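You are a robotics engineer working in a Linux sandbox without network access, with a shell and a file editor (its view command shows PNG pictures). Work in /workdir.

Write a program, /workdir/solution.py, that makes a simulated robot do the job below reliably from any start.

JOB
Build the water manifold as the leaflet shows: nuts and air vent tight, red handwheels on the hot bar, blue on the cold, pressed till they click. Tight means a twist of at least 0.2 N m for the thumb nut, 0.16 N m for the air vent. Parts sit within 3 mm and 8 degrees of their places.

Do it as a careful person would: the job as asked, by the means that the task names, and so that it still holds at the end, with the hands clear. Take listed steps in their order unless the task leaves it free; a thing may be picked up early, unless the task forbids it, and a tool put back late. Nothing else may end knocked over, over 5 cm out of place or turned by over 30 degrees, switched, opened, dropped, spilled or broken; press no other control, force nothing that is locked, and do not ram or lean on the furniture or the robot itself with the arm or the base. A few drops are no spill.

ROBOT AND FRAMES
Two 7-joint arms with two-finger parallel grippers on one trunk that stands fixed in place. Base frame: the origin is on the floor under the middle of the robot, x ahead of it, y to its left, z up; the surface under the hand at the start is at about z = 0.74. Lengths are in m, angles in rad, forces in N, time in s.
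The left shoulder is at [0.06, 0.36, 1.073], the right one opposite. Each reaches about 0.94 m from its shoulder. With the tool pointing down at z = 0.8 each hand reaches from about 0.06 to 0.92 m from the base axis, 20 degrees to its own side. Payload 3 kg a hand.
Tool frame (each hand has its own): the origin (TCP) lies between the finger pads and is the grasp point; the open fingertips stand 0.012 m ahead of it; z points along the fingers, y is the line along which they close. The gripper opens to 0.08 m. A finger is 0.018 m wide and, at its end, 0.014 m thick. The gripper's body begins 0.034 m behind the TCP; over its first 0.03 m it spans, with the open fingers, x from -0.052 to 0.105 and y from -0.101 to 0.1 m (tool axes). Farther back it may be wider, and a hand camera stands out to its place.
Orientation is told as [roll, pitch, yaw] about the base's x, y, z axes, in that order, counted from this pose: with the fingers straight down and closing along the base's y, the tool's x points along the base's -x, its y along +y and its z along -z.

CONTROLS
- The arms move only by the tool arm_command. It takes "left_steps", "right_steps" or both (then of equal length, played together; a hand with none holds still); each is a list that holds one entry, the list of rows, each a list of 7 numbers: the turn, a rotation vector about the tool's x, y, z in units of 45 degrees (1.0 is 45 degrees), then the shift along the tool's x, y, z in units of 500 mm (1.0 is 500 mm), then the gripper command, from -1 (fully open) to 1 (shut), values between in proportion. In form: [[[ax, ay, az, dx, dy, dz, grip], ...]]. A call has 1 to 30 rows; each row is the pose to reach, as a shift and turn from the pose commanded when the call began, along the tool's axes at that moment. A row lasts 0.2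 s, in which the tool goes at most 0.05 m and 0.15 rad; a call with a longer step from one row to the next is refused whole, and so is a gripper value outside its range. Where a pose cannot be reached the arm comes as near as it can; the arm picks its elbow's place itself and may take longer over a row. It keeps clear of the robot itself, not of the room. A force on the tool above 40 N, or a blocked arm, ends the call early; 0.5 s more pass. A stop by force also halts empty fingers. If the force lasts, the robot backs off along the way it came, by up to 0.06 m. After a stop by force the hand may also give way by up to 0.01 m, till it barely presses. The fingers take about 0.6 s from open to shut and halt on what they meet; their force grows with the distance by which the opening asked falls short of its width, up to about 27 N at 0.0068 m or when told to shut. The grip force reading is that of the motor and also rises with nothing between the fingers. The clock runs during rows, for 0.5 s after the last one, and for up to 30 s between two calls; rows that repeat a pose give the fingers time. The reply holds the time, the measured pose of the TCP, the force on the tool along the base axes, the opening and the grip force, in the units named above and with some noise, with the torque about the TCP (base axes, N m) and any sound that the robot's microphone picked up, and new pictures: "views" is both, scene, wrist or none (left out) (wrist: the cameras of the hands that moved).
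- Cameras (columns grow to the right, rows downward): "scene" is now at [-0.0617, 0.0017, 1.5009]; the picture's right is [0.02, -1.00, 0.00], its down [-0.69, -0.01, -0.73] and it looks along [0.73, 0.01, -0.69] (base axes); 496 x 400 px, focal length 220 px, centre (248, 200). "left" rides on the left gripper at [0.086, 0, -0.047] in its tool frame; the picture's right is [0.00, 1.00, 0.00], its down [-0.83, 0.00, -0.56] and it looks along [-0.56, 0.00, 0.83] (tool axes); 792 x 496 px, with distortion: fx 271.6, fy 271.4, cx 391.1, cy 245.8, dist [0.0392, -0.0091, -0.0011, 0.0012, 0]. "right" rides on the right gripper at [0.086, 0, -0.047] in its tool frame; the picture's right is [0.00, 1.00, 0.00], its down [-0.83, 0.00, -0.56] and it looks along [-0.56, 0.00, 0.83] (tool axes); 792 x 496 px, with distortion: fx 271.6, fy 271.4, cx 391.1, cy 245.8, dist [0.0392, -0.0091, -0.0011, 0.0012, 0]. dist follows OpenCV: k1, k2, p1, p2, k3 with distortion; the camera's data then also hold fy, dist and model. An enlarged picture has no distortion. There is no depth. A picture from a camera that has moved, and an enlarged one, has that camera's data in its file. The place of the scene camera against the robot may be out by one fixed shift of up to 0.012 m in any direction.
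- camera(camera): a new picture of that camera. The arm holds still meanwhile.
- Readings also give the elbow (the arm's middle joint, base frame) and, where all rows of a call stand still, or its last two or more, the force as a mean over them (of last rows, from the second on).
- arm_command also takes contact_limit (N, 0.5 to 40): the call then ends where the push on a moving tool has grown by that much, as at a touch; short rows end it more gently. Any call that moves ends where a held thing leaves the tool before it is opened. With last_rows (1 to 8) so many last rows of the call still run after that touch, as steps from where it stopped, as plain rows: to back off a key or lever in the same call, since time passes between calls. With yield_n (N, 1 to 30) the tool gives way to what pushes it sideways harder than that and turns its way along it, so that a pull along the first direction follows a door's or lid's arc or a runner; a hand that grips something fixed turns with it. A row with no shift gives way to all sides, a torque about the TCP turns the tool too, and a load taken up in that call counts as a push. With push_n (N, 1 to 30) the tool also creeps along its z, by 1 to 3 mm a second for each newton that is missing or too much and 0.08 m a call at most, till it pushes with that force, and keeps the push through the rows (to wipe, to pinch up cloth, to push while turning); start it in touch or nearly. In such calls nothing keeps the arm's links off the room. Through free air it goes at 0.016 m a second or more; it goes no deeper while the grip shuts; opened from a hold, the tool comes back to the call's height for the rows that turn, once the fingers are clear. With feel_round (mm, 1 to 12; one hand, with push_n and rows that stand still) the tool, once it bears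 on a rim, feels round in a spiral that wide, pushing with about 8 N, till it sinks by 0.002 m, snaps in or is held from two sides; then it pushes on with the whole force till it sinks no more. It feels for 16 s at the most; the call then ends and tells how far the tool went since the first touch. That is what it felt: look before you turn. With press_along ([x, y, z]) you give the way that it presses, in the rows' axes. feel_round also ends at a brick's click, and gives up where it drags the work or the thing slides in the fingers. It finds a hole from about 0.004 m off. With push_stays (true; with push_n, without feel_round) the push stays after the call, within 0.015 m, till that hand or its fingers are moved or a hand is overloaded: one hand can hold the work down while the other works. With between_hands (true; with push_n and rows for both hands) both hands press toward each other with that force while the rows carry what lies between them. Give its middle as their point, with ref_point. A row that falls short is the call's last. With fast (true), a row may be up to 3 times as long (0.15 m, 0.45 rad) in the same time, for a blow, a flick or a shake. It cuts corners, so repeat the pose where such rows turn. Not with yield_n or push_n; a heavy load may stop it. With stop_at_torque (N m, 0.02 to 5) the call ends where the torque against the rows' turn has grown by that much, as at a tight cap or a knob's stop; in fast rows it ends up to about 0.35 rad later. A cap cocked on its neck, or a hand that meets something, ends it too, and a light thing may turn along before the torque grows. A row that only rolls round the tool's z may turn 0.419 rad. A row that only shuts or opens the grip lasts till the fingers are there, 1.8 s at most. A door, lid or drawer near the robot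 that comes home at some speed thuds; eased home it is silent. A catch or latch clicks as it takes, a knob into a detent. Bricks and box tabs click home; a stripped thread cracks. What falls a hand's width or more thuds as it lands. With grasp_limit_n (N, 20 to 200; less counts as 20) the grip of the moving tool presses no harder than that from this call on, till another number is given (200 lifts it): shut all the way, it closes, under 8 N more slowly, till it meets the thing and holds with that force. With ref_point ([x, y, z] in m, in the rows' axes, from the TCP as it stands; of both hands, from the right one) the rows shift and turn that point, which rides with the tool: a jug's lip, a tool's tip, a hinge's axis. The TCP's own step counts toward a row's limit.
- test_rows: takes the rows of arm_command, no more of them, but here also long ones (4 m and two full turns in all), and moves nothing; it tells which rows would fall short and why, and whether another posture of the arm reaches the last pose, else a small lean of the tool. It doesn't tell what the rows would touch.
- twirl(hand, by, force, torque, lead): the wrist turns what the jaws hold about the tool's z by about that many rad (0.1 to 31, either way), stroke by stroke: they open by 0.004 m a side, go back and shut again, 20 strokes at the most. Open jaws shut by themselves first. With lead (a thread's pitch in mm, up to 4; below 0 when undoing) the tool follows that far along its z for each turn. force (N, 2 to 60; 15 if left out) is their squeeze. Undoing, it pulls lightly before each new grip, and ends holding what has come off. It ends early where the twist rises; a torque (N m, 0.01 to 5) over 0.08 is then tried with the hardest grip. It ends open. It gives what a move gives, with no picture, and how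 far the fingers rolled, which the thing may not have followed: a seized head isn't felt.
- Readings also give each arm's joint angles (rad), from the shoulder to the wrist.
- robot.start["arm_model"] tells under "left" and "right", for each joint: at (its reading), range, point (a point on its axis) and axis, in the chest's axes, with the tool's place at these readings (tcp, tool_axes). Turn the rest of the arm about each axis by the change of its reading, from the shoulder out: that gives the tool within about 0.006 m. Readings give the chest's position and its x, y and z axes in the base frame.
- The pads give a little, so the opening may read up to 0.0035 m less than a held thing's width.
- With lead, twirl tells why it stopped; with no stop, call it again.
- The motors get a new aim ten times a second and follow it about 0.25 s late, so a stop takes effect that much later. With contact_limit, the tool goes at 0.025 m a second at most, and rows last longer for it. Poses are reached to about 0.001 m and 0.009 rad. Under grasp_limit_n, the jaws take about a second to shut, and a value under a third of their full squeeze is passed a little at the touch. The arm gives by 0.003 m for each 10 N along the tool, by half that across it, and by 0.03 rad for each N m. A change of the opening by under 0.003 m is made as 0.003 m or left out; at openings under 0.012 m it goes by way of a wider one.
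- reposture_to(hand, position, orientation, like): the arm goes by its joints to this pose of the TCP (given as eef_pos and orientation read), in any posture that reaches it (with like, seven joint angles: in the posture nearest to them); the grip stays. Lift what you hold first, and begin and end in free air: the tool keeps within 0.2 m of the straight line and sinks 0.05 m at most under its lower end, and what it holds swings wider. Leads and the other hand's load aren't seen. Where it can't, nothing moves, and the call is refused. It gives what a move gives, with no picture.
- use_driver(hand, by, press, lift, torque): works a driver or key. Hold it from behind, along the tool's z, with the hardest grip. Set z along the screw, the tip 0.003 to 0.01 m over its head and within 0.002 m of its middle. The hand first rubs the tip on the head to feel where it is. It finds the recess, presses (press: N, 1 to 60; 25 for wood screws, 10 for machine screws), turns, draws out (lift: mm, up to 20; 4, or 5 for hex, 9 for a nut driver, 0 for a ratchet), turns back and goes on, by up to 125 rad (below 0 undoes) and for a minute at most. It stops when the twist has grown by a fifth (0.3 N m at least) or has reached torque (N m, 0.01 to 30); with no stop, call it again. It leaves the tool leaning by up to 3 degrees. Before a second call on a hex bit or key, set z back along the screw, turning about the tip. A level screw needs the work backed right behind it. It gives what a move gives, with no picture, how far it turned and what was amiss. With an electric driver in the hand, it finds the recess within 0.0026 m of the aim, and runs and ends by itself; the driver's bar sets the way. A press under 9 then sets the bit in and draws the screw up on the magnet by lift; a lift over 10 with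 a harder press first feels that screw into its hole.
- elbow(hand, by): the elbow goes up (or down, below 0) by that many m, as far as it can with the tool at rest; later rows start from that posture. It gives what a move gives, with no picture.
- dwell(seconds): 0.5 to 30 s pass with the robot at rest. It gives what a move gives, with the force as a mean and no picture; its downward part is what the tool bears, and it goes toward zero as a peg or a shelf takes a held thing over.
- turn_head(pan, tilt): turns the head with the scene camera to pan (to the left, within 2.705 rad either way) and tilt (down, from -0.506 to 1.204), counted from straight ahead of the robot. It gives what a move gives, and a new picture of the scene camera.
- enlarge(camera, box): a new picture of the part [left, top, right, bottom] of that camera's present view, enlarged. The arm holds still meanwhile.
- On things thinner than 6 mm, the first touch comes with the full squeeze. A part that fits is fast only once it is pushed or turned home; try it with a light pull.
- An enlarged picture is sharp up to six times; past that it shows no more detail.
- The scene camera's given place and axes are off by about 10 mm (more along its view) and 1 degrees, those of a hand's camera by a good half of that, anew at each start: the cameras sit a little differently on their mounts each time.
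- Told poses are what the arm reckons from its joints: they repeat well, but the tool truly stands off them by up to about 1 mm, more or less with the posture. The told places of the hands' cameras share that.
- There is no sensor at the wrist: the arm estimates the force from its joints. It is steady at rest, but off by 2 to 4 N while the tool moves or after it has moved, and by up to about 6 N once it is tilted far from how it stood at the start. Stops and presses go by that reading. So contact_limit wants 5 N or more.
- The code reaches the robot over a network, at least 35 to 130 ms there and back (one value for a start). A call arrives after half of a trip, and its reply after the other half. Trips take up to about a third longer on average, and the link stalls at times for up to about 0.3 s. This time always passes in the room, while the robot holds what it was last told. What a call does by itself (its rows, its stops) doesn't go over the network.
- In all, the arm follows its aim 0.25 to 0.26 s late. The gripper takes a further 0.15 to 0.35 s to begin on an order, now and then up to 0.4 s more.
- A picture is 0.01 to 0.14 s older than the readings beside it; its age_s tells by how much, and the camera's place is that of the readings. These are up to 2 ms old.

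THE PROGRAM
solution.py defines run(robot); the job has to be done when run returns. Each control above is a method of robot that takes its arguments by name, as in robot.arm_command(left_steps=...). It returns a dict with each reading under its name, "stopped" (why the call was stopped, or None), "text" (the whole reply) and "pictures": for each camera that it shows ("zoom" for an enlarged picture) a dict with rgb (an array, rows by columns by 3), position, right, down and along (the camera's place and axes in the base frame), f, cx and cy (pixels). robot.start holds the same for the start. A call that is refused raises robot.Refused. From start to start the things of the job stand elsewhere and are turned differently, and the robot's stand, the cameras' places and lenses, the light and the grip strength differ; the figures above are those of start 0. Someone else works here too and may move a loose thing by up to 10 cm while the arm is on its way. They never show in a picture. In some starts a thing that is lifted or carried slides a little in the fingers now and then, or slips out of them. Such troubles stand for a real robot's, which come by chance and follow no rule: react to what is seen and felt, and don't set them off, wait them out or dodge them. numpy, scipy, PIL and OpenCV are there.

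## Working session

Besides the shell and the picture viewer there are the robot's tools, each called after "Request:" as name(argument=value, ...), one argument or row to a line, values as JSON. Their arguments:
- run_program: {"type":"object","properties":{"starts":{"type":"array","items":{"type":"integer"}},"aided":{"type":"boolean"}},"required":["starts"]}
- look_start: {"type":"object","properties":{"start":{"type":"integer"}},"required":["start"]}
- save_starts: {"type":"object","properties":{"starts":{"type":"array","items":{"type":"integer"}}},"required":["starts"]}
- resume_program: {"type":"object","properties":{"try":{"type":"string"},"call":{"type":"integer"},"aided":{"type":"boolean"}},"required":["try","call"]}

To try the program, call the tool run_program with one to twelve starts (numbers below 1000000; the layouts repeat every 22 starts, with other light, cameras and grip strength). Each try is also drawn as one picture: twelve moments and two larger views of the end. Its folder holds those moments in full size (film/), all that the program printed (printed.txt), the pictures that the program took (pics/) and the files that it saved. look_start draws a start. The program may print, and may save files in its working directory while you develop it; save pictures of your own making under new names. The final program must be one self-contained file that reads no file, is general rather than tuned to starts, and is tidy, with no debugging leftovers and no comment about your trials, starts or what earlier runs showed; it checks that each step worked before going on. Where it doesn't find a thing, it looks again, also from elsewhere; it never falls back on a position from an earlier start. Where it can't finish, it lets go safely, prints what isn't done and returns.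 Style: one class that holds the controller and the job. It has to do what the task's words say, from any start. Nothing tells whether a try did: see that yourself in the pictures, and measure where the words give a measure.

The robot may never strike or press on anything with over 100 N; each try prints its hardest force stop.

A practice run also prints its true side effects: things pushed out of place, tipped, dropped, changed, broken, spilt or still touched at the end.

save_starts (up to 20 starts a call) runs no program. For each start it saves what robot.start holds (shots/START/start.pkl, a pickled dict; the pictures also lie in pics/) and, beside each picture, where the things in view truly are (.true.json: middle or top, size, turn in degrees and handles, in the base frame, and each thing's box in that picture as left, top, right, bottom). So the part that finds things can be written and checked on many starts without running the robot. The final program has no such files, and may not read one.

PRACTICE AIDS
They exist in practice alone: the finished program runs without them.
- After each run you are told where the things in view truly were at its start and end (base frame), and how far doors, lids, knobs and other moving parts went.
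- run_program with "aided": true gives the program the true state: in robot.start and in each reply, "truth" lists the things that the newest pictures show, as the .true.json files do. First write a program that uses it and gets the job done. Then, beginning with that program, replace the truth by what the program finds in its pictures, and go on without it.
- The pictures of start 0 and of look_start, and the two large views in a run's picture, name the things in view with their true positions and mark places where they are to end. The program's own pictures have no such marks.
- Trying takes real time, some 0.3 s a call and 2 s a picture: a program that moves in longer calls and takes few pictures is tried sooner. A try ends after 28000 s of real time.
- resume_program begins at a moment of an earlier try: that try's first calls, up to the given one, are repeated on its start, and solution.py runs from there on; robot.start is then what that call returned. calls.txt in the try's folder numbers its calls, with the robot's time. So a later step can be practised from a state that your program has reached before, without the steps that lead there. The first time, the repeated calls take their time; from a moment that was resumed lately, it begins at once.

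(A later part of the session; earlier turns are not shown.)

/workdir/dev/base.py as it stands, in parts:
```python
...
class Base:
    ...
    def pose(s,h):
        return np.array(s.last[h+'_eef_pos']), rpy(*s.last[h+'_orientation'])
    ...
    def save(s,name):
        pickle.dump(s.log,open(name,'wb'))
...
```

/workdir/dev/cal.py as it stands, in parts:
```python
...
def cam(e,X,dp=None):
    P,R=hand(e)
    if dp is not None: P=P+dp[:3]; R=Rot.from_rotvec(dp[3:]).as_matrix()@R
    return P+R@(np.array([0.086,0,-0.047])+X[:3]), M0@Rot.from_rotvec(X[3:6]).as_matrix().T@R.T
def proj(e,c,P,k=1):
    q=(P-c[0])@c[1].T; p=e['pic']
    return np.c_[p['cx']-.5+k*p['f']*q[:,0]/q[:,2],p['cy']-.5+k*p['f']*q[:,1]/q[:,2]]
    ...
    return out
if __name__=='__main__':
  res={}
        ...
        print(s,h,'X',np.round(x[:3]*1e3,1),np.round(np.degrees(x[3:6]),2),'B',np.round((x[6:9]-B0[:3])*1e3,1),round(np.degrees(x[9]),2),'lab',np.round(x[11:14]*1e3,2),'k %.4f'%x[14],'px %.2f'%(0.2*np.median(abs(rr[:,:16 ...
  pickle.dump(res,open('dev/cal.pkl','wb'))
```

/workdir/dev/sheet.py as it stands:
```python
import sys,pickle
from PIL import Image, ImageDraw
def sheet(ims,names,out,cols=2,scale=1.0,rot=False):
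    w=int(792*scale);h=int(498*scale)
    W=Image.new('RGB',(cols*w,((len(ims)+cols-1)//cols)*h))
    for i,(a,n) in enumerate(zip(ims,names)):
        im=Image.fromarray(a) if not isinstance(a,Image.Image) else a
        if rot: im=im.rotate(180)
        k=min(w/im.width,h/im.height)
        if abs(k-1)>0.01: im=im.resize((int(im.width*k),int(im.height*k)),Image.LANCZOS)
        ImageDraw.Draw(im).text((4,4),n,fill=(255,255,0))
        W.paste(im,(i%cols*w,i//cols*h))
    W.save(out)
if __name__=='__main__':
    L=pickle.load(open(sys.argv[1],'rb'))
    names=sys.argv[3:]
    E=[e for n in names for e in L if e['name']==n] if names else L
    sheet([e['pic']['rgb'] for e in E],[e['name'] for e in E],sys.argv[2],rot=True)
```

View /workdir/v/a.png

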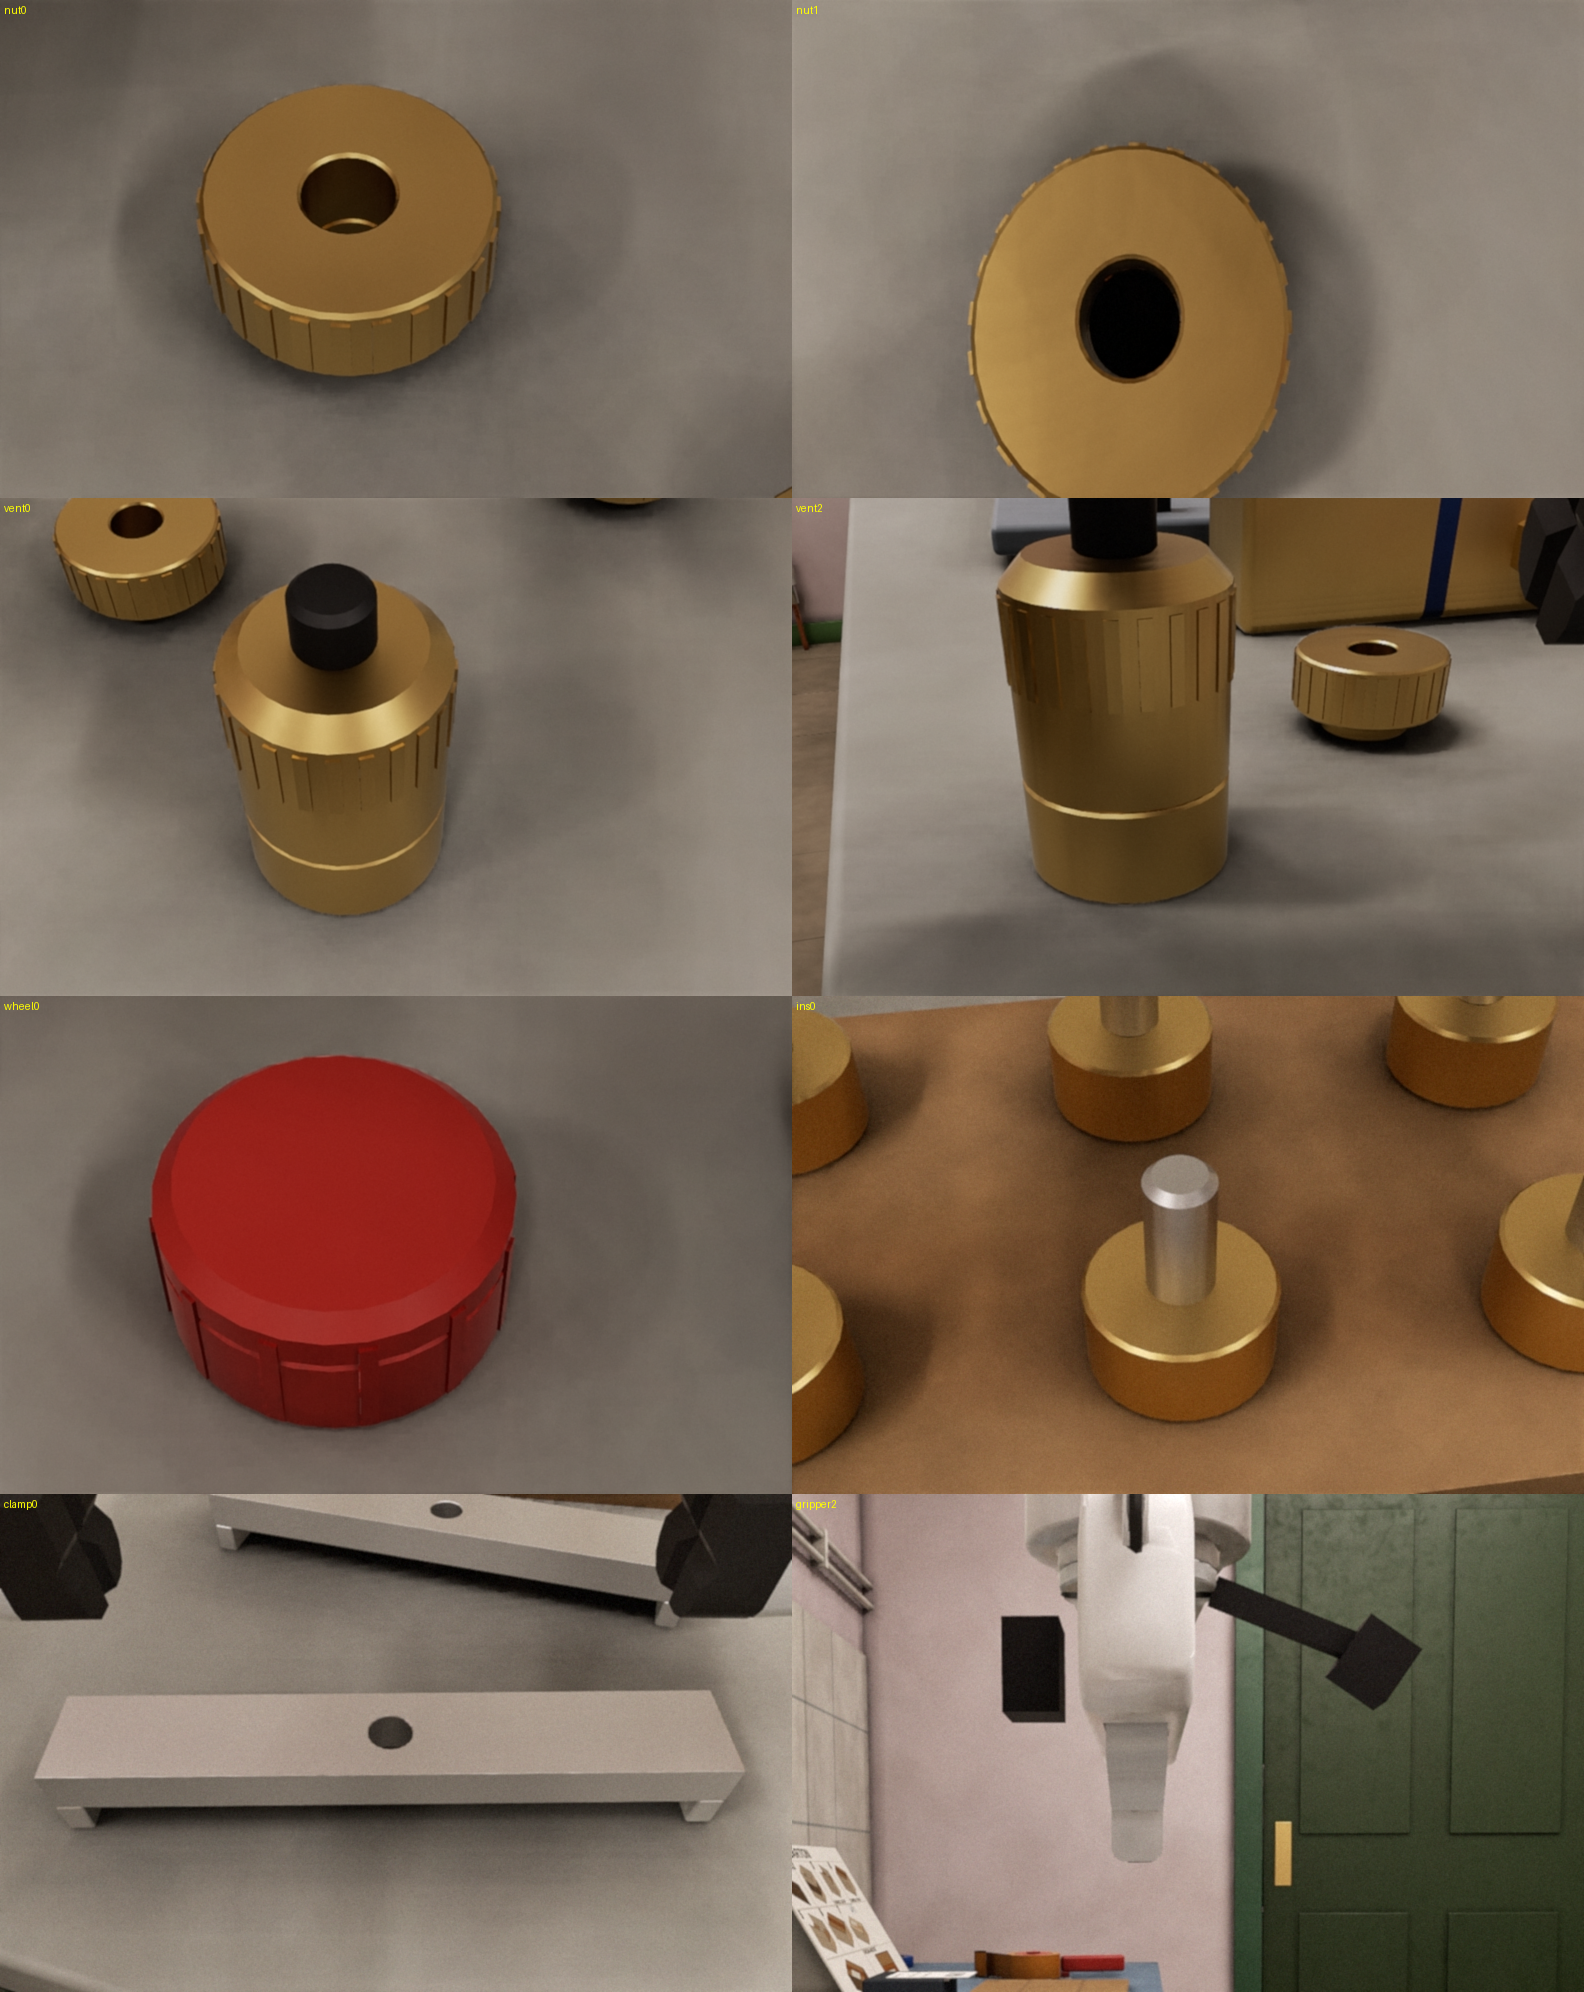

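View /workdir/v/b.png

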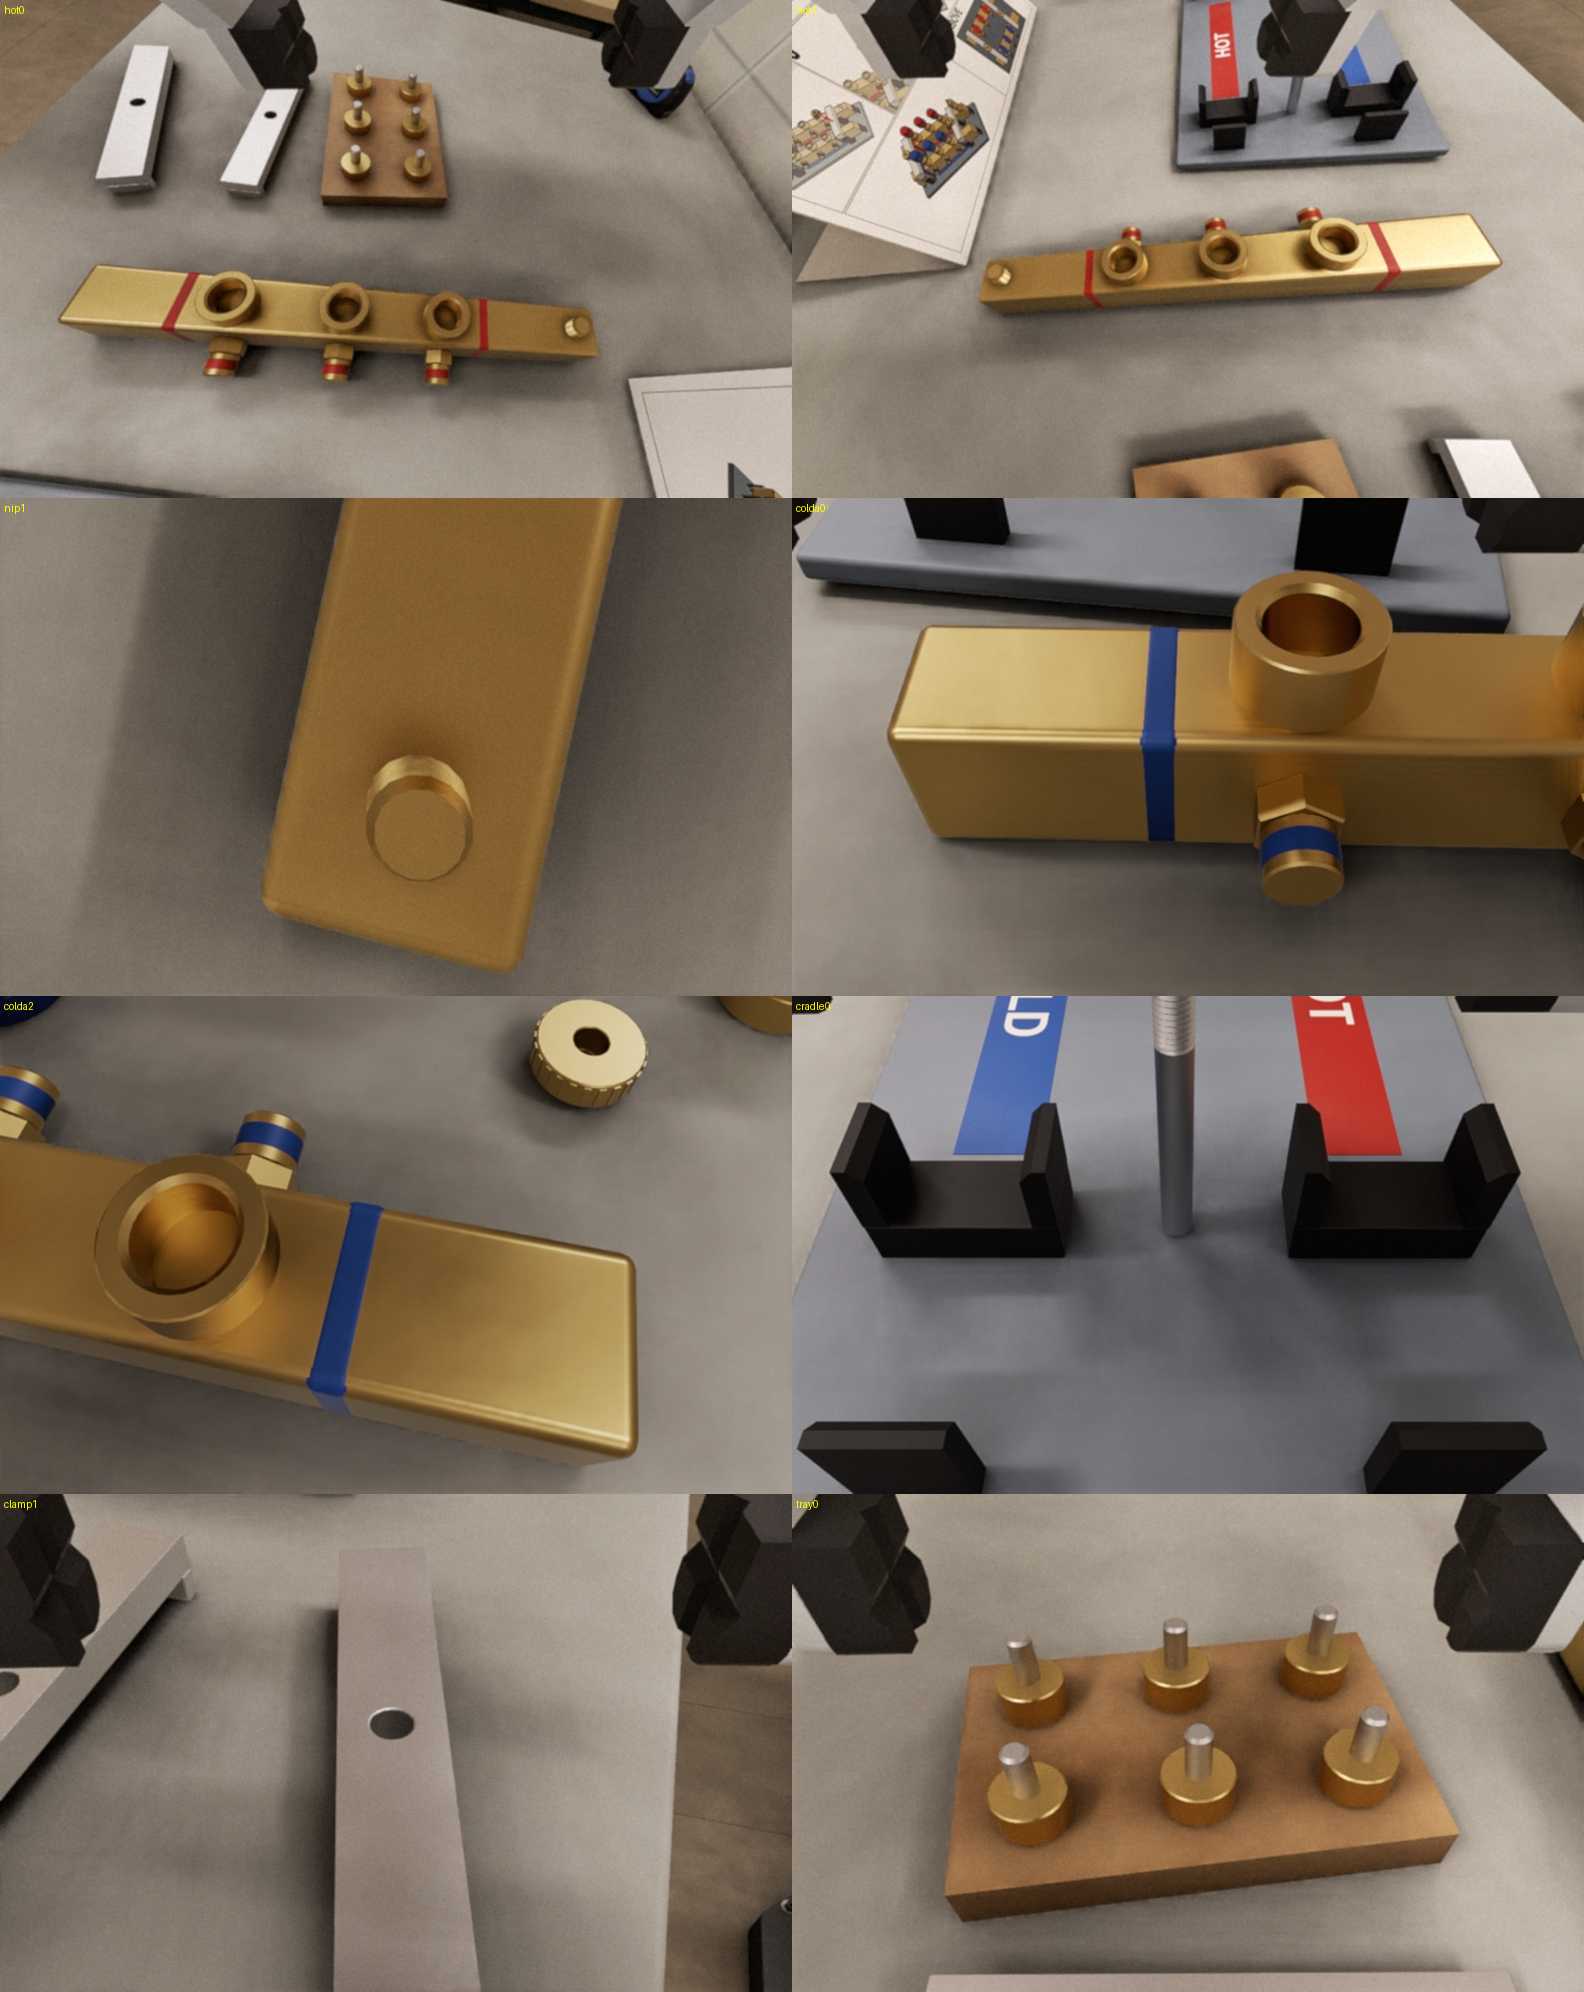

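```bash
cd /workdir
cat > dev/ortho.py <<'E'
import sys; sys.path.insert(0,'dev')
from cal import *
from PIL import Image
res=pickle.load(open('dev/cal.pkl','rb'))
def ortho(e,X,O,a,b,ra,rb,k=4):
    c=cam(e,X)
    s,t=np.meshgrid(np.arange(ra[0],ra[1],1/k),np.arange(rb[1],rb[0],-1/k))
    Q=np.array(O)+s.reshape(-1,1)*1e-3*np.array(a)+t.reshape(-1,1)*1e-3*np.array(b)
    uv=proj(e,c,Q).astype(np.float32).reshape(*s.shape,2)
    W=cv2.remap(e['pic']['rgb'],uv,None,cv2.INTER_CUBIC)
    W=(255*(W/255.)**0.7).astype(np.uint8); O_=W.copy()
    for x in range(int(np.ceil(ra[0]/10))*10,int(ra[1]),10):
        j=int((x-ra[0])*k); cv2.line(O_,(j,0),(j,W.shape[0]),(0,255,0),1); cv2.putText(W,str(x),(j-8,10),0,.35,(255,255,0)) if x%20==0 else None
    for x in range(int(np.ceil(rb[0]/10))*10,int(rb[1]),10):
        j=int((rb[1]-x)*k); cv2.line(O_,(0,j),(W.shape[1],j),(0,255,0),1); cv2.putText(W,str(x),(0,j),0,.35,(255,255,0))
    return (0.75*W+0.25*O_).astype(np.uint8)
if __name__=='__main__':
    L={e['name']:e for e in pickle.load(open('runs/009_start18/geo.pkl','rb'))}
    L2={e['name']:e for e in pickle.load(open('runs/008_start18/geo.pkl','rb'))}
    XL=res[18,'left'];XR=res[18,'right']
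    a=np.radians(-1); u=np.array([np.cos(a),np.sin(a),0]); v=np.array([-u[1],u[0],0])
    A=ortho(L['hot1'],XL[:6],[0.827,0.2945,0.786],u,v,(-170,170),(-25,25))
    B=ortho(L['hot0'],XL[:6],[0.827,0.2945,0.772],u,v,(-170,170),(-45,25))
    a=XR[9]; u=np.array([np.cos(a),np.sin(a),0]); v=np.array([-u[1],u[0],0])
    C=ortho(L2['right_board7'],XR[:6],XR[6:9]-0.0017*u*-1*-1*-1*0,u,v,(-170,170),(-100,100))
    Image.fromarray(np.vstack([A,B,C])).save('v/a.png')
E
python3 dev/ortho.py
```

```text
(no output)
```

View /workdir/v/a.png

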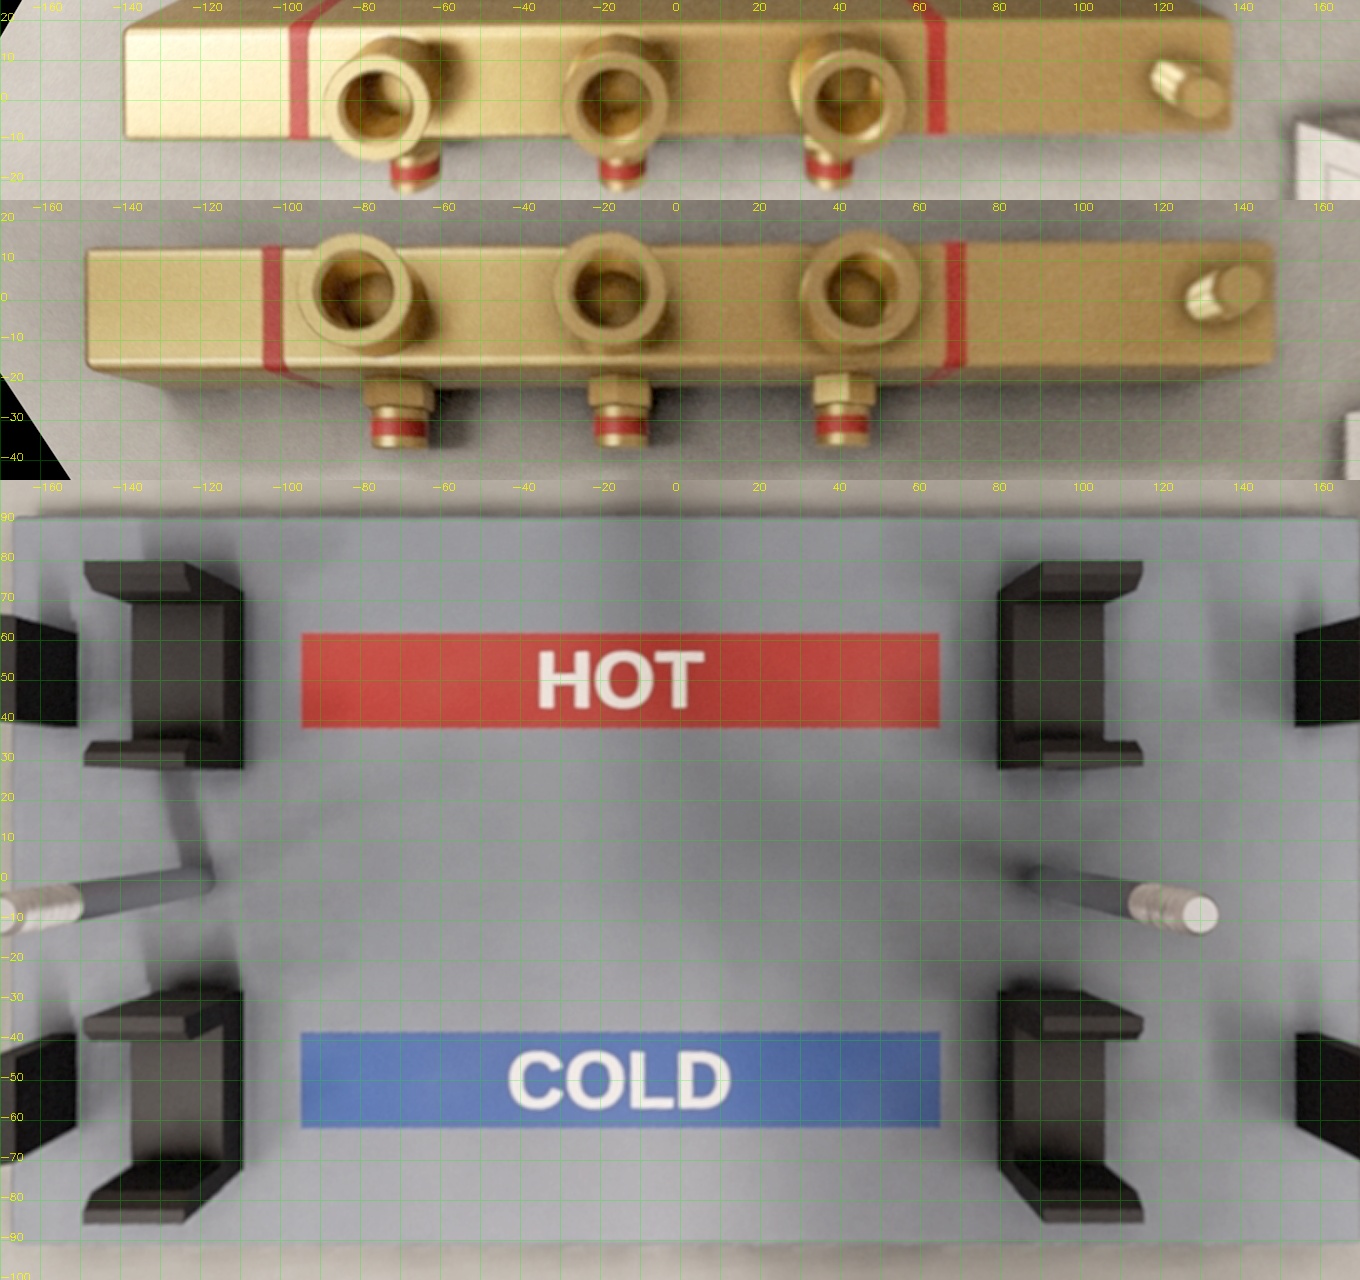

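```bash
cd /workdir; mkdir -p src; cat > src/core.py <<'E'
import itertools
from types import SimpleNamespace

import cv2
import numpy as np
from scipy.optimize import least_squares
from scipy.spatial import ConvexHull
from scipy.spatial.transform import Rotation

MM = 0.001
X, Y, Z = np.eye(3)


# ---------------------------------------------------------------- frames

def turn(vector):
    return Rotation.from_rotvec(vector).as_matrix()


def frame(position=(0, 0, 0), axes=np.eye(3)):
    result = np.eye(4)
    result[:3, :3], result[:3, 3] = axes, position
    return result


def carry(pose, points):
    """Points of a frame, told in the frame in which its pose is given."""
    return np.asarray(points, float) @ pose[:3, :3].T + pose[:3, 3]


def inverse(pose):
    return frame(-pose[:3, :3].T @ pose[:3, 3], pose[:3, :3].T)


def unit(vector):
    return vector / (np.linalg.norm(vector, axis=-1, keepdims=True) + 1e-12)


# ---------------------------------------------------------------- shapes

def ring(radius, z, x=0.0, y=0.0):
    angles = np.linspace(0, 2 * np.pi, 40, endpoint=False)
    return np.c_[x + radius * np.cos(angles), y + radius * np.sin(angles), np.full(40, z)]


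def lathe(profile, x=0.0, y=0.0):
    return np.vstack([ring(radius, z, x, y) for radius, z in profile])


def block(xs, ys, zs, bevel=0.0):
    corners = np.array(list(itertools.product(xs, ys, zs)), float)
    if not bevel:
        return corners
    inward = np.sign(corners.mean(0) - corners) * bevel
    return np.vstack([corners + inward * (1 - axis) for axis in np.eye(3)])


def oblong(xs, ys, z):
    return np.array([[xs[i], ys[j], z] for i, j in ((0, 0), (1, 0), (1, 1), (0, 1))], float)


def shape(solids, marks=()):
    """Convex solids and closed lines on them (holes, labels), all given in mm."""
    solids = [solid * MM for solid in solids]
    faces = [np.unique(ConvexHull(solid).equations.round(7), axis=0) for solid in solids]
    return SimpleNamespace(solids=solids, faces=faces, marks=[mark * MM for mark in marks],
                           corners=np.vstack(solids))


# ---------------------------------------------------------------- pictures

def make_view(picture, camera):
    """A picture without distortion, with the pose of its camera."""
    rgb = picture["rgb"]
    lens = np.array([[picture["f"], 0, picture["cx"] - 0.5],
                     [0, picture.get("fy", picture["f"]), picture["cy"] - 0.5], [0, 0, 1]])
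    if picture.get("dist") is not None:
        rgb = cv2.undistort(rgb, lens, np.asarray(picture["dist"], float))
    red, green, blue = np.log(rgb.astype(np.float32) + 14).transpose(2, 0, 1)
    tint = np.dstack([(red + green + blue) / 3, red - green, green - blue])
    return SimpleNamespace(rgb=rgb, tint=tint, lens=lens, camera=camera, eye=camera[:3, 3])


def project(view, points):
    seen = carry(inverse(view.camera), points) @ view.lens.T
    return seen[..., :2] / np.maximum(seen[..., 2:], 0.005)


def sight(view, pixels, height):
    """Where the rays through these pixels pass the given height."""
    pixels = np.asarray(pixels, float)
    rays = np.concatenate([pixels, np.ones_like(pixels[..., :1])], -1)
    rays = rays @ np.linalg.inv(view.lens).T @ view.camera[:3, :3].T
    return view.eye + rays * (height - view.eye[2]) / rays[..., 2:]


def in_picture(view, pixels, margin=2):
    rows, columns = view.rgb.shape[:2]
    return np.all((pixels > margin) & (pixels < [columns - margin, rows - margin]), axis=-1)


def sample(image, pixels):
    return cv2.remap(image, pixels.astype(np.float32), None, cv2.INTER_LINEAR,
                     borderMode=cv2.BORDER_REPLICATE)


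def hidden(eye, points, body, pose, slack):
    """Which points the body, shrunk by slack, hides from the eye."""
    eye, points = carry(inverse(pose), eye), carry(inverse(pose), points)
    result = np.zeros(len(points), bool)
    for faces in body.faces:
        start = faces[:, :3] @ eye + faces[:, 3] + slack
        change = (points - eye) @ faces[:, :3].T
        cross = -start / np.where(np.abs(change) < 1e-12, 1e-12, change)
        enter = np.where(change < 0, cross, 0).max(1)
        leave = np.where(change >= 0, cross, 1).min(1)
        result |= np.maximum(enter, 0) < np.minimum(leave, 1)
    return result


def outline(view, body, pose, blockers=(), count=500):
    """Points on the edges of a body that the view shows, and the edges' directions."""
    loops = [carry(pose, mark) for mark in body.marks]
    for solid in body.solids:
        corners = carry(pose, solid)
        rim = cv2.convexHull(project(view, corners).astype(np.float32), returnPoints=False)
        loops.append(corners[rim[:, 0]])
    starts = np.vstack(loops)
    sides = np.vstack([np.roll(loop, -1, 0) - loop for loop in loops])
    lengths = np.linalg.norm(sides, axis=1) + 1e-12
    ends = np.cumsum(lengths)
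    along = (np.arange(count) + 0.5) * ends[-1] / count
    which = np.searchsorted(ends, along)
    points = starts[which] + sides[which] * (1 - (ends[which] - along) / lengths[which])[:, None]
    shown = in_picture(view, project(view, points), 4) & ~hidden(view.eye, points, body, pose, 0.12 * MM)
    for other, place, margin in blockers:
        shown &= ~hidden(view.eye, points, other, place, -margin)
    return points[shown], unit(sides[which][shown])


def edge_profiles(view, points, directions, span):
    """Edge strength across each model edge, out to span (m) on either side."""
    pixels = project(view, points)
    along = unit(project(view, points + 0.1 * MM * directions) - pixels)
    across = along[:, ::-1] * [1, -1]
    scale = view.lens[0, 0] / np.median(carry(inverse(view.camera), points)[:, 2])
    step = max(0.6, span * scale / 16)
    reach = max(6, int(np.ceil(span * scale / step))) + 2
    smooth = cv2.GaussianBlur(view.tint, (0, 0), max(0.8, 0.8 * step))
    line = pixels[:, None] + np.arange(-reach, reach + 1)[:, None] * step * across[:, None]
    stride = max(1.2, 0.25 * MM * scale)
    profile = np.mean([sample(smooth, line + k * stride * along[:, None]) for k in range(-2, 3)], 0)
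    strength = np.linalg.norm(profile[:, 2:] - profile[:, :-2], axis=2)
    return SimpleNamespace(pixels=pixels, across=across, strength=strength, step=step,
                           middle=reach - 1, scale=scale)


def edge_offsets(edges, span):
    """Offset (px) and weight of the clearest edge near each model point."""
    strength, rows = edges.strength, np.arange(len(edges.strength))
    offsets = (np.arange(strength.shape[1]) - edges.middle) * edges.step
    width = max(span * edges.scale, 2.5) * 0.6
    crest = (strength[:, 1:-1] >= strength[:, :-2]) & (strength[:, 1:-1] > strength[:, 2:])
    merit = crest * strength[:, 1:-1] * np.exp(-0.5 * (offsets[1:-1] / width) ** 2)
    best = merit.argmax(1) + 1
    before, peak, after = (strength[rows, best + k] for k in (-1, 0, 1))
    between = np.clip(0.5 * (after - before) / np.maximum(2 * peak - before - after, 1e-6), -1, 1)
    contrast = (peak - np.quantile(strength, 0.3, axis=1)) * (merit.max(1) > 0) / min(edges.step, 1.2)
    return offsets[best] + between * edges.step, np.clip((contrast - 0.015) / 0.06, 0, 1)
E
cat > dev/dims.py <<'E'
import sys; sys.path.insert(0,'src'); sys.path.insert(0,'dev')
from core import *
import cal, pickle
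from scipy.spatial import cKDTree
from sheet import sheet
res=pickle.load(open('dev/cal.pkl','rb'))
def getview(e,s=18):
    c=cal.cam(e,res[s,e['cam']][:6]); return make_view(e['pic'],frame(c[0],c[1].T))
def draw(view,pts,col=(0,255,0),im=None):
    im=view.rgb.copy() if im is None else im
    for p in project(view,pts): cv2.circle(im,tuple((p*8).astype(int)),6,col,-1,cv2.LINE_AA,3)
    return im
def fitdims(views,build,d0,pose0,free,yaw=False,spans=(3,2,1,0.6,0.4),count=700,freez=False):
    names=list(free); d=dict(d0); n=len(views)
    x=np.r_[[d[k] for k in names],np.zeros(4),np.zeros(3*n)]
    def unpack(x):
        dd=dict(d0); dd.update(zip(names,x)); q=x[len(names):]
        return build(**dd),[frame(pose0[:3,3]+(q[:3]*[1,1,freez]+q[4+3*i:7+3*i])*MM,turn(Z*q[3]*0.01*yaw)@pose0[:3,:3]) for i in range(n)]
    for span in spans:
        body,poses=unpack(x); obs=[]
        for v,p in zip(views,poses):
            P,D=outline(v,body,p,count=count); E=edge_profiles(v,P,D,span*MM); o,w=edge_offsets(E,span*MM)
            obs.append((E.pixels+o[:,None]*E.across,w,E.scale*MM,E.across))
        def f(x):
            body,poses=unpack(x); r=[]
            for v,p,(q,w,k,ac) in zip(views,poses,obs):
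                P,D=outline(v,body,p,count=count*2); uv=project(v,P); t=unit(project(v,P+1e-4*D)-uv); nn=t[:,::-1]*[1,-1]
                j=cKDTree(uv).query(q)[1]; sg=np.sign((nn[j]*ac).sum(1)+1e-9)
                r.append(w*sg*((q-uv[j])*nn[j]).sum(1)/k/0.1)
            return np.r_[np.concatenate(r),x[len(names)+4:]/0.03,(x[:len(names)]-[d0[k] for k in names])/3,x[len(names):len(names)+4]/10]
        for it in range(3):
            r0=f(x); J=np.array([(f(x+0.03*e)-r0)/0.03 for e in np.eye(len(x))]).T
            J[abs(J).max(1)>200]=0
            w=1/np.sqrt(1+(r0/(span*3))**2); w[-(len(x)):]=1
            x=x-np.linalg.lstsq(J*w[:,None],r0*w,rcond=None)[0]
    body,poses=unpack(x)
    print({k:round(float(v),2) for k,v in zip(names,x)},'shift',np.round(x[len(names):len(names)+4],2),'med',round(np.median(abs(f(x)))*0.1,3))
    return [draw(v,outline(v,body,p,count=count)[0]) for v,p in zip(views,poses)]
L={e['name']:e for e in pickle.load(open('runs/009_start18/geo.pkl','rb'))}
V=lambda *n:[getview(L[k]) for k in n]
if __name__=='__main__':
    ims=[]
    nut=lambda r,z0,z1,rh,rc,c: shape([lathe([(r-c,z0),(r,z0+c),(r,z1-c),(r-c,z1)]),lathe([(rc,0),(rc,z0)])],[ring(rh,z1-.4)])
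    ims+=fitdims(V('nut0','nut1','nut2','vent2'),nut,dict(r=13,z0=4,z1=14,rh=4.2,rc=7,c=.6),frame([.656,-.2545,.74]),['r','z0','z1','rh','rc'])[::3]
    vent=lambda r,z1,rt,z2,rc,z3: shape([lathe([(r-.5,0),(r,.5),(r,z1),(rt,z2)]),lathe([(rc,z2),(rc,z3-1),(rc-1,z3)])])
    ims+=fitdims(V('vent0','vent1','vent2'),vent,dict(r=13,z1=38,rt=10.5,z2=41,rc=4.5,z3=48),frame([.603,-.290,.74]),['r','z1','rt','z2','rc','z3'])[:1]
    wheel=lambda r,z1,rt,z2: shape([lathe([(r-.5,0),(r,.5),(r,z1),(rt,z2)])])
    ims+=fitdims(V('wheel0','wheel1','wheel2'),wheel,dict(r=16,z1=15,rt=14,z2=17),frame([.754,-.319,.74]),['r','z1','rt','z2'])[:1]
    ins=lambda r,z0,z1,rs,z2: shape([lathe([(r-.5,z0),(r,z0+.5),(r,z1-.7),(r-.7,z1)]),lathe([(rs,z1),(rs,z2-1.),(rs-1.,z2)])])
    ims+=fitdims(V('ins0','ins1','ins2'),ins,dict(r=11.5,z0=16,z1=28,rs=4,z2=44),frame([.789,.461,.74]),['r','z0','z1','rs','z2'])[:1]
    clamp=lambda l,w,z0,z1,rh,f0,f1,fw: shape([block((-w,w),(-l,l),(z0,z1)),block((-fw,fw),(f0,f1),(0,z0)),block((-fw,fw),(-f1,-f0),(0,z0))],[ring(rh,z1)])
    ims+=fitdims(V('clamp0','clamp1','clamp2'),clamp,dict(l=73,w=12,z0=8,z1=18,rh=4.6,f0=67,f1=73,fw=12),frame([.626,.445,.74],turn(Z*np.radians(18))),['l','w','z0','z1','rh','f0','f1','fw'],yaw=True)[:1]
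    sheet(ims,['']*6,'v/a.png',rot=True)
E
time python3 dev/dims.py
```

```text
{'r': 13.5, 'z0': 3.47, 'z1': 13.84, 'rh': 5.2, 'rc': 8.56} shift [-0.52 -0.77 -0.   -0.  ] med 0.049
{'r': 13.95, 'z1': 36.79, 'rt': 10.83, 'z2': 40.03, 'rc': 4.91, 'z3': 47.83} shift [-0.77 -0.87 -0.    0.  ] med 0.043
{'r': 16.43, 'z1': 14.81, 'rt': 14.0, 'z2': 17.0} shift [-0.83  0.14 -0.   -0.  ] med 0.046
{'r': 11.28, 'z0': 14.28, 'z1': 27.12, 'rs': 3.98, 'z2': 42.73} shift [-0.46  0.03  0.   -0.  ] med 0.055
{'l': 72.28, 'w': 11.96, 'z0': 7.1, 'z1': 17.04, 'rh': 4.68, 'f0': 66.63, 'f1': 73.18, 'fw': 11.98} shift [-0.36  0.26  0.   -0.06] med 0.022
real	0m13.061s
user	0m20.720s
sys	0m0.112s
```

View /workdir/v/a.png

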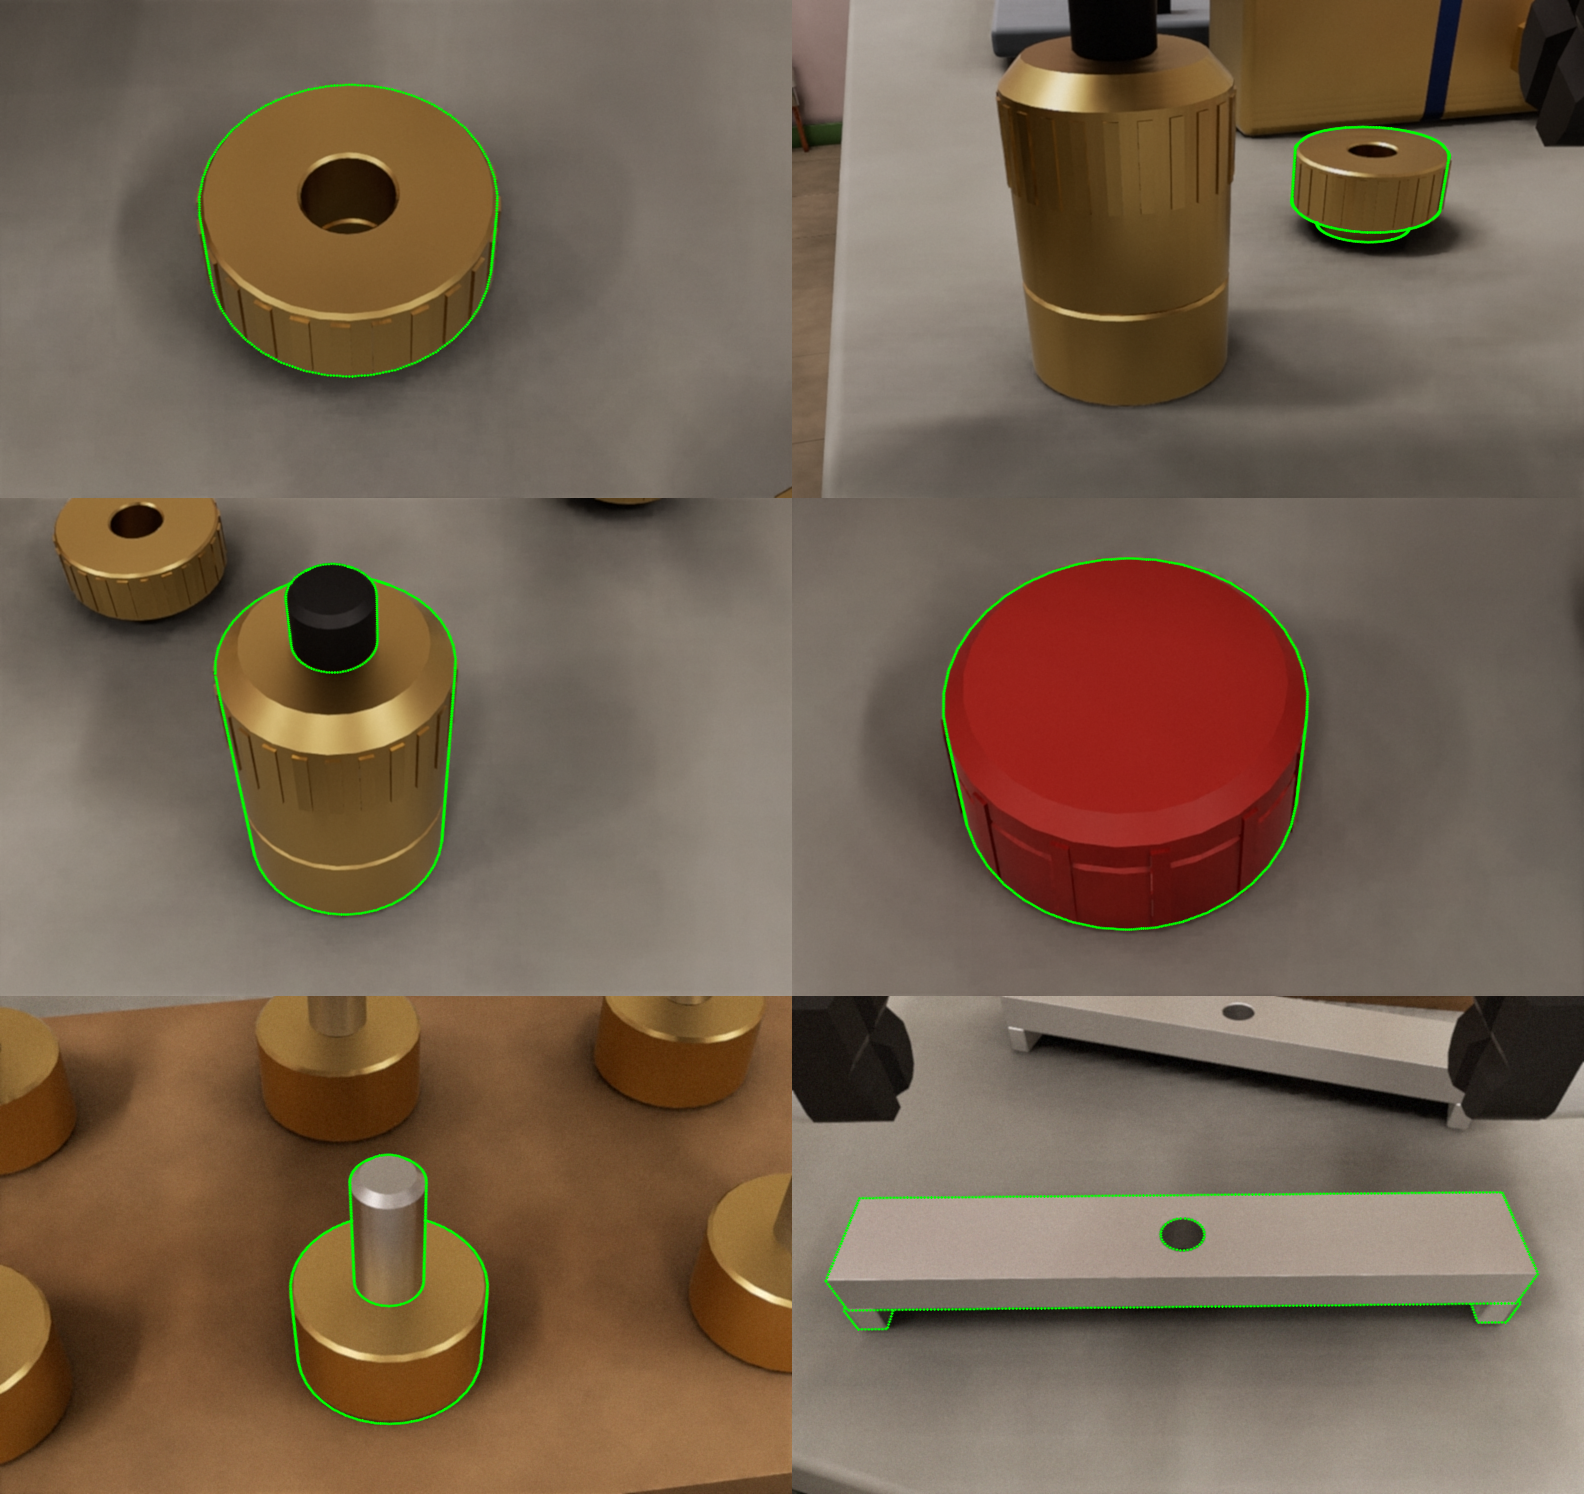

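```bash
cd /workdir; cat > dev/dims2.py <<'E'
import sys; sys.path.insert(0,'dev')
from dims import *
def outlet(x,w,zo,e):
    a=lathe([(7,w),(7,e)]); return np.c_[a[:,0]+x,-a[:,2],a[:,1]+zo]
def bar(x0,x1,w,h,rp,zp,rh,sp,zo,e,b,bw,xn=150,rn=5,zn=42,nip=False):
    S=[block((x0,x1),(-w,w),(0,h),1.0)]+[lathe([(rp,h),(rp,zp-.5),(rp-.5,zp)],x) for x in(-sp,0,sp)]+[outlet(x,w,zo,e) for x in(-sp,0,sp)]
    if nip: S.append(lathe([(rn,h),(rn,zn-1),(rn-1,zn)],xn))
    return shape(S,[ring(rh,zp,x) for x in(-sp,0,sp)]+[oblong((s*b-bw,s*b+bw),(-w+1,w-1),h) for s in(-1,1)])
d=dict(x0=-135,x1=168,w=15,h=31,rp=13,zp=46,rh=9,sp=60,zo=15,e=36,b=86,bw=2.5)
a=np.radians(-1);R=turn(Z*a)
ims=fitdims(V('cold0','cold1','colda0','colda1','colda2'),bar,d,frame(np.array([.804,-.194,.74])+R@[-.0165,.0105,0],R),list(d),yaw=True,count=1500)[2:]
d2=dict(d,xn=150,rn=5,zn=42,nip=True)
ims+=fitdims(V('hot0','hot1','nip0','nip1'),bar,d2,frame(np.array([.827,.284,.739])+R@[-.0165,.0105,0],R),['x0','x1','h','zp','sp','b','xn','rn','zn','w'],yaw=True,count=1500)[2:]
def board(cx,cw,zf,zt,vi,vo,s0,s1,st,sw,zs,rs,zz,lv0=38,lv1=62,p0=-153.5,p1=186.5,pw=92):
    S=[block((p0,p1),(-pw,pw),(3,12),1)]
    for s in(-1,1):
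        for x in(-cx,cx):
            S.append(block((x-cw,x+cw),(50*s-vo,50*s+vo),(12,zf)))
            for t in(-1,1):
                S.append(np.vstack([block((x-cw,x+cw),(50*s+t*vi,50*s+t*vo),(zf,zt-5)),oblong((x-cw,x+cw),(50*s+t*(vi+3),50*s+t*vo),zt)]))
        for x,t in((s0,-1),(s1,1)):
            S.append(np.vstack([block((x,x+t*st),(50*s-sw,50*s+sw),(12,zs-4)),oblong((x+t*2.5,x+t*st),(50*s-sw,50*s+sw),zs)]))
        S.append(lathe([(rs,12),(rs,zz-1),(rs-1,zz)],s*cx))
    return shape(S,[oblong((-80,80),(s*lv0,s*lv1),12.05) for s in(-1,1)])
d=dict(cx=105,cw=10,zf=21,zt=42,vi=16,vo=22,s0=-136.5,s1=169.5,st=5,sw=12,zs=38,rs=4,zz=83,p0=-153.5,p1=186.5,pw=92)
B=res[18,'right'][6:10];R=turn(Z*B[3])
L2={e['name']:e for e in pickle.load(open('runs/008_start18/geo.pkl','rb'))}
ims+=fitdims(V('cradle0','cradle1')+[getview(L2[f'right_board{i}']) for i in(0,4,7)],board,d,frame(B[:3]+R@[-.015,0,-.012],R),list(d),yaw=True,count=2500,freez=True)[:1]
sheet(ims,['']*6,'v/a.png',rot=True)
E
time python3 dev/dims2.py
```

```text
{'x0': -134.54, 'x1': 167.72, 'w': 15.72, 'h': 31.06, 'rp': 13.27, 'zp': 45.62, 'rh': 9.57, 'sp': 60.09, 'zo': 15.5, 'e': 34.78, 'b': 86.09, 'bw': 2.71} shift [-0.6  -1.05  0.   -0.66] med 0.112
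{'x0': -133.79, 'x1': 166.76, 'h': 31.26, 'zp': 45.53, 'sp': 59.93, 'b': 86.22, 'xn': 149.57, 'rn': 5.62, 'zn': 43.71, 'w': 15.35} shift [-0.28 -1.38 -0.    0.67] med 0.212
{'cx': 105.16, 'cw': 10.77, 'zf': 21.11, 'zt': 41.65, 'vi': 16.38, 'vo': 22.39, 's0': -136.04, 's1': 169.11, 'st': 6.16, 'sw': 11.7, 'zs': 37.28, 'rs': 3.86, 'zz': 82.65, 'p0': -153.17, 'p1': 186.03, 'pw': 91.27} shift [ 0.12  0.12 -0.17  0.01] med 0.148
real	1m27.154s
user	2m51.951s
sys	0m0.104s
```

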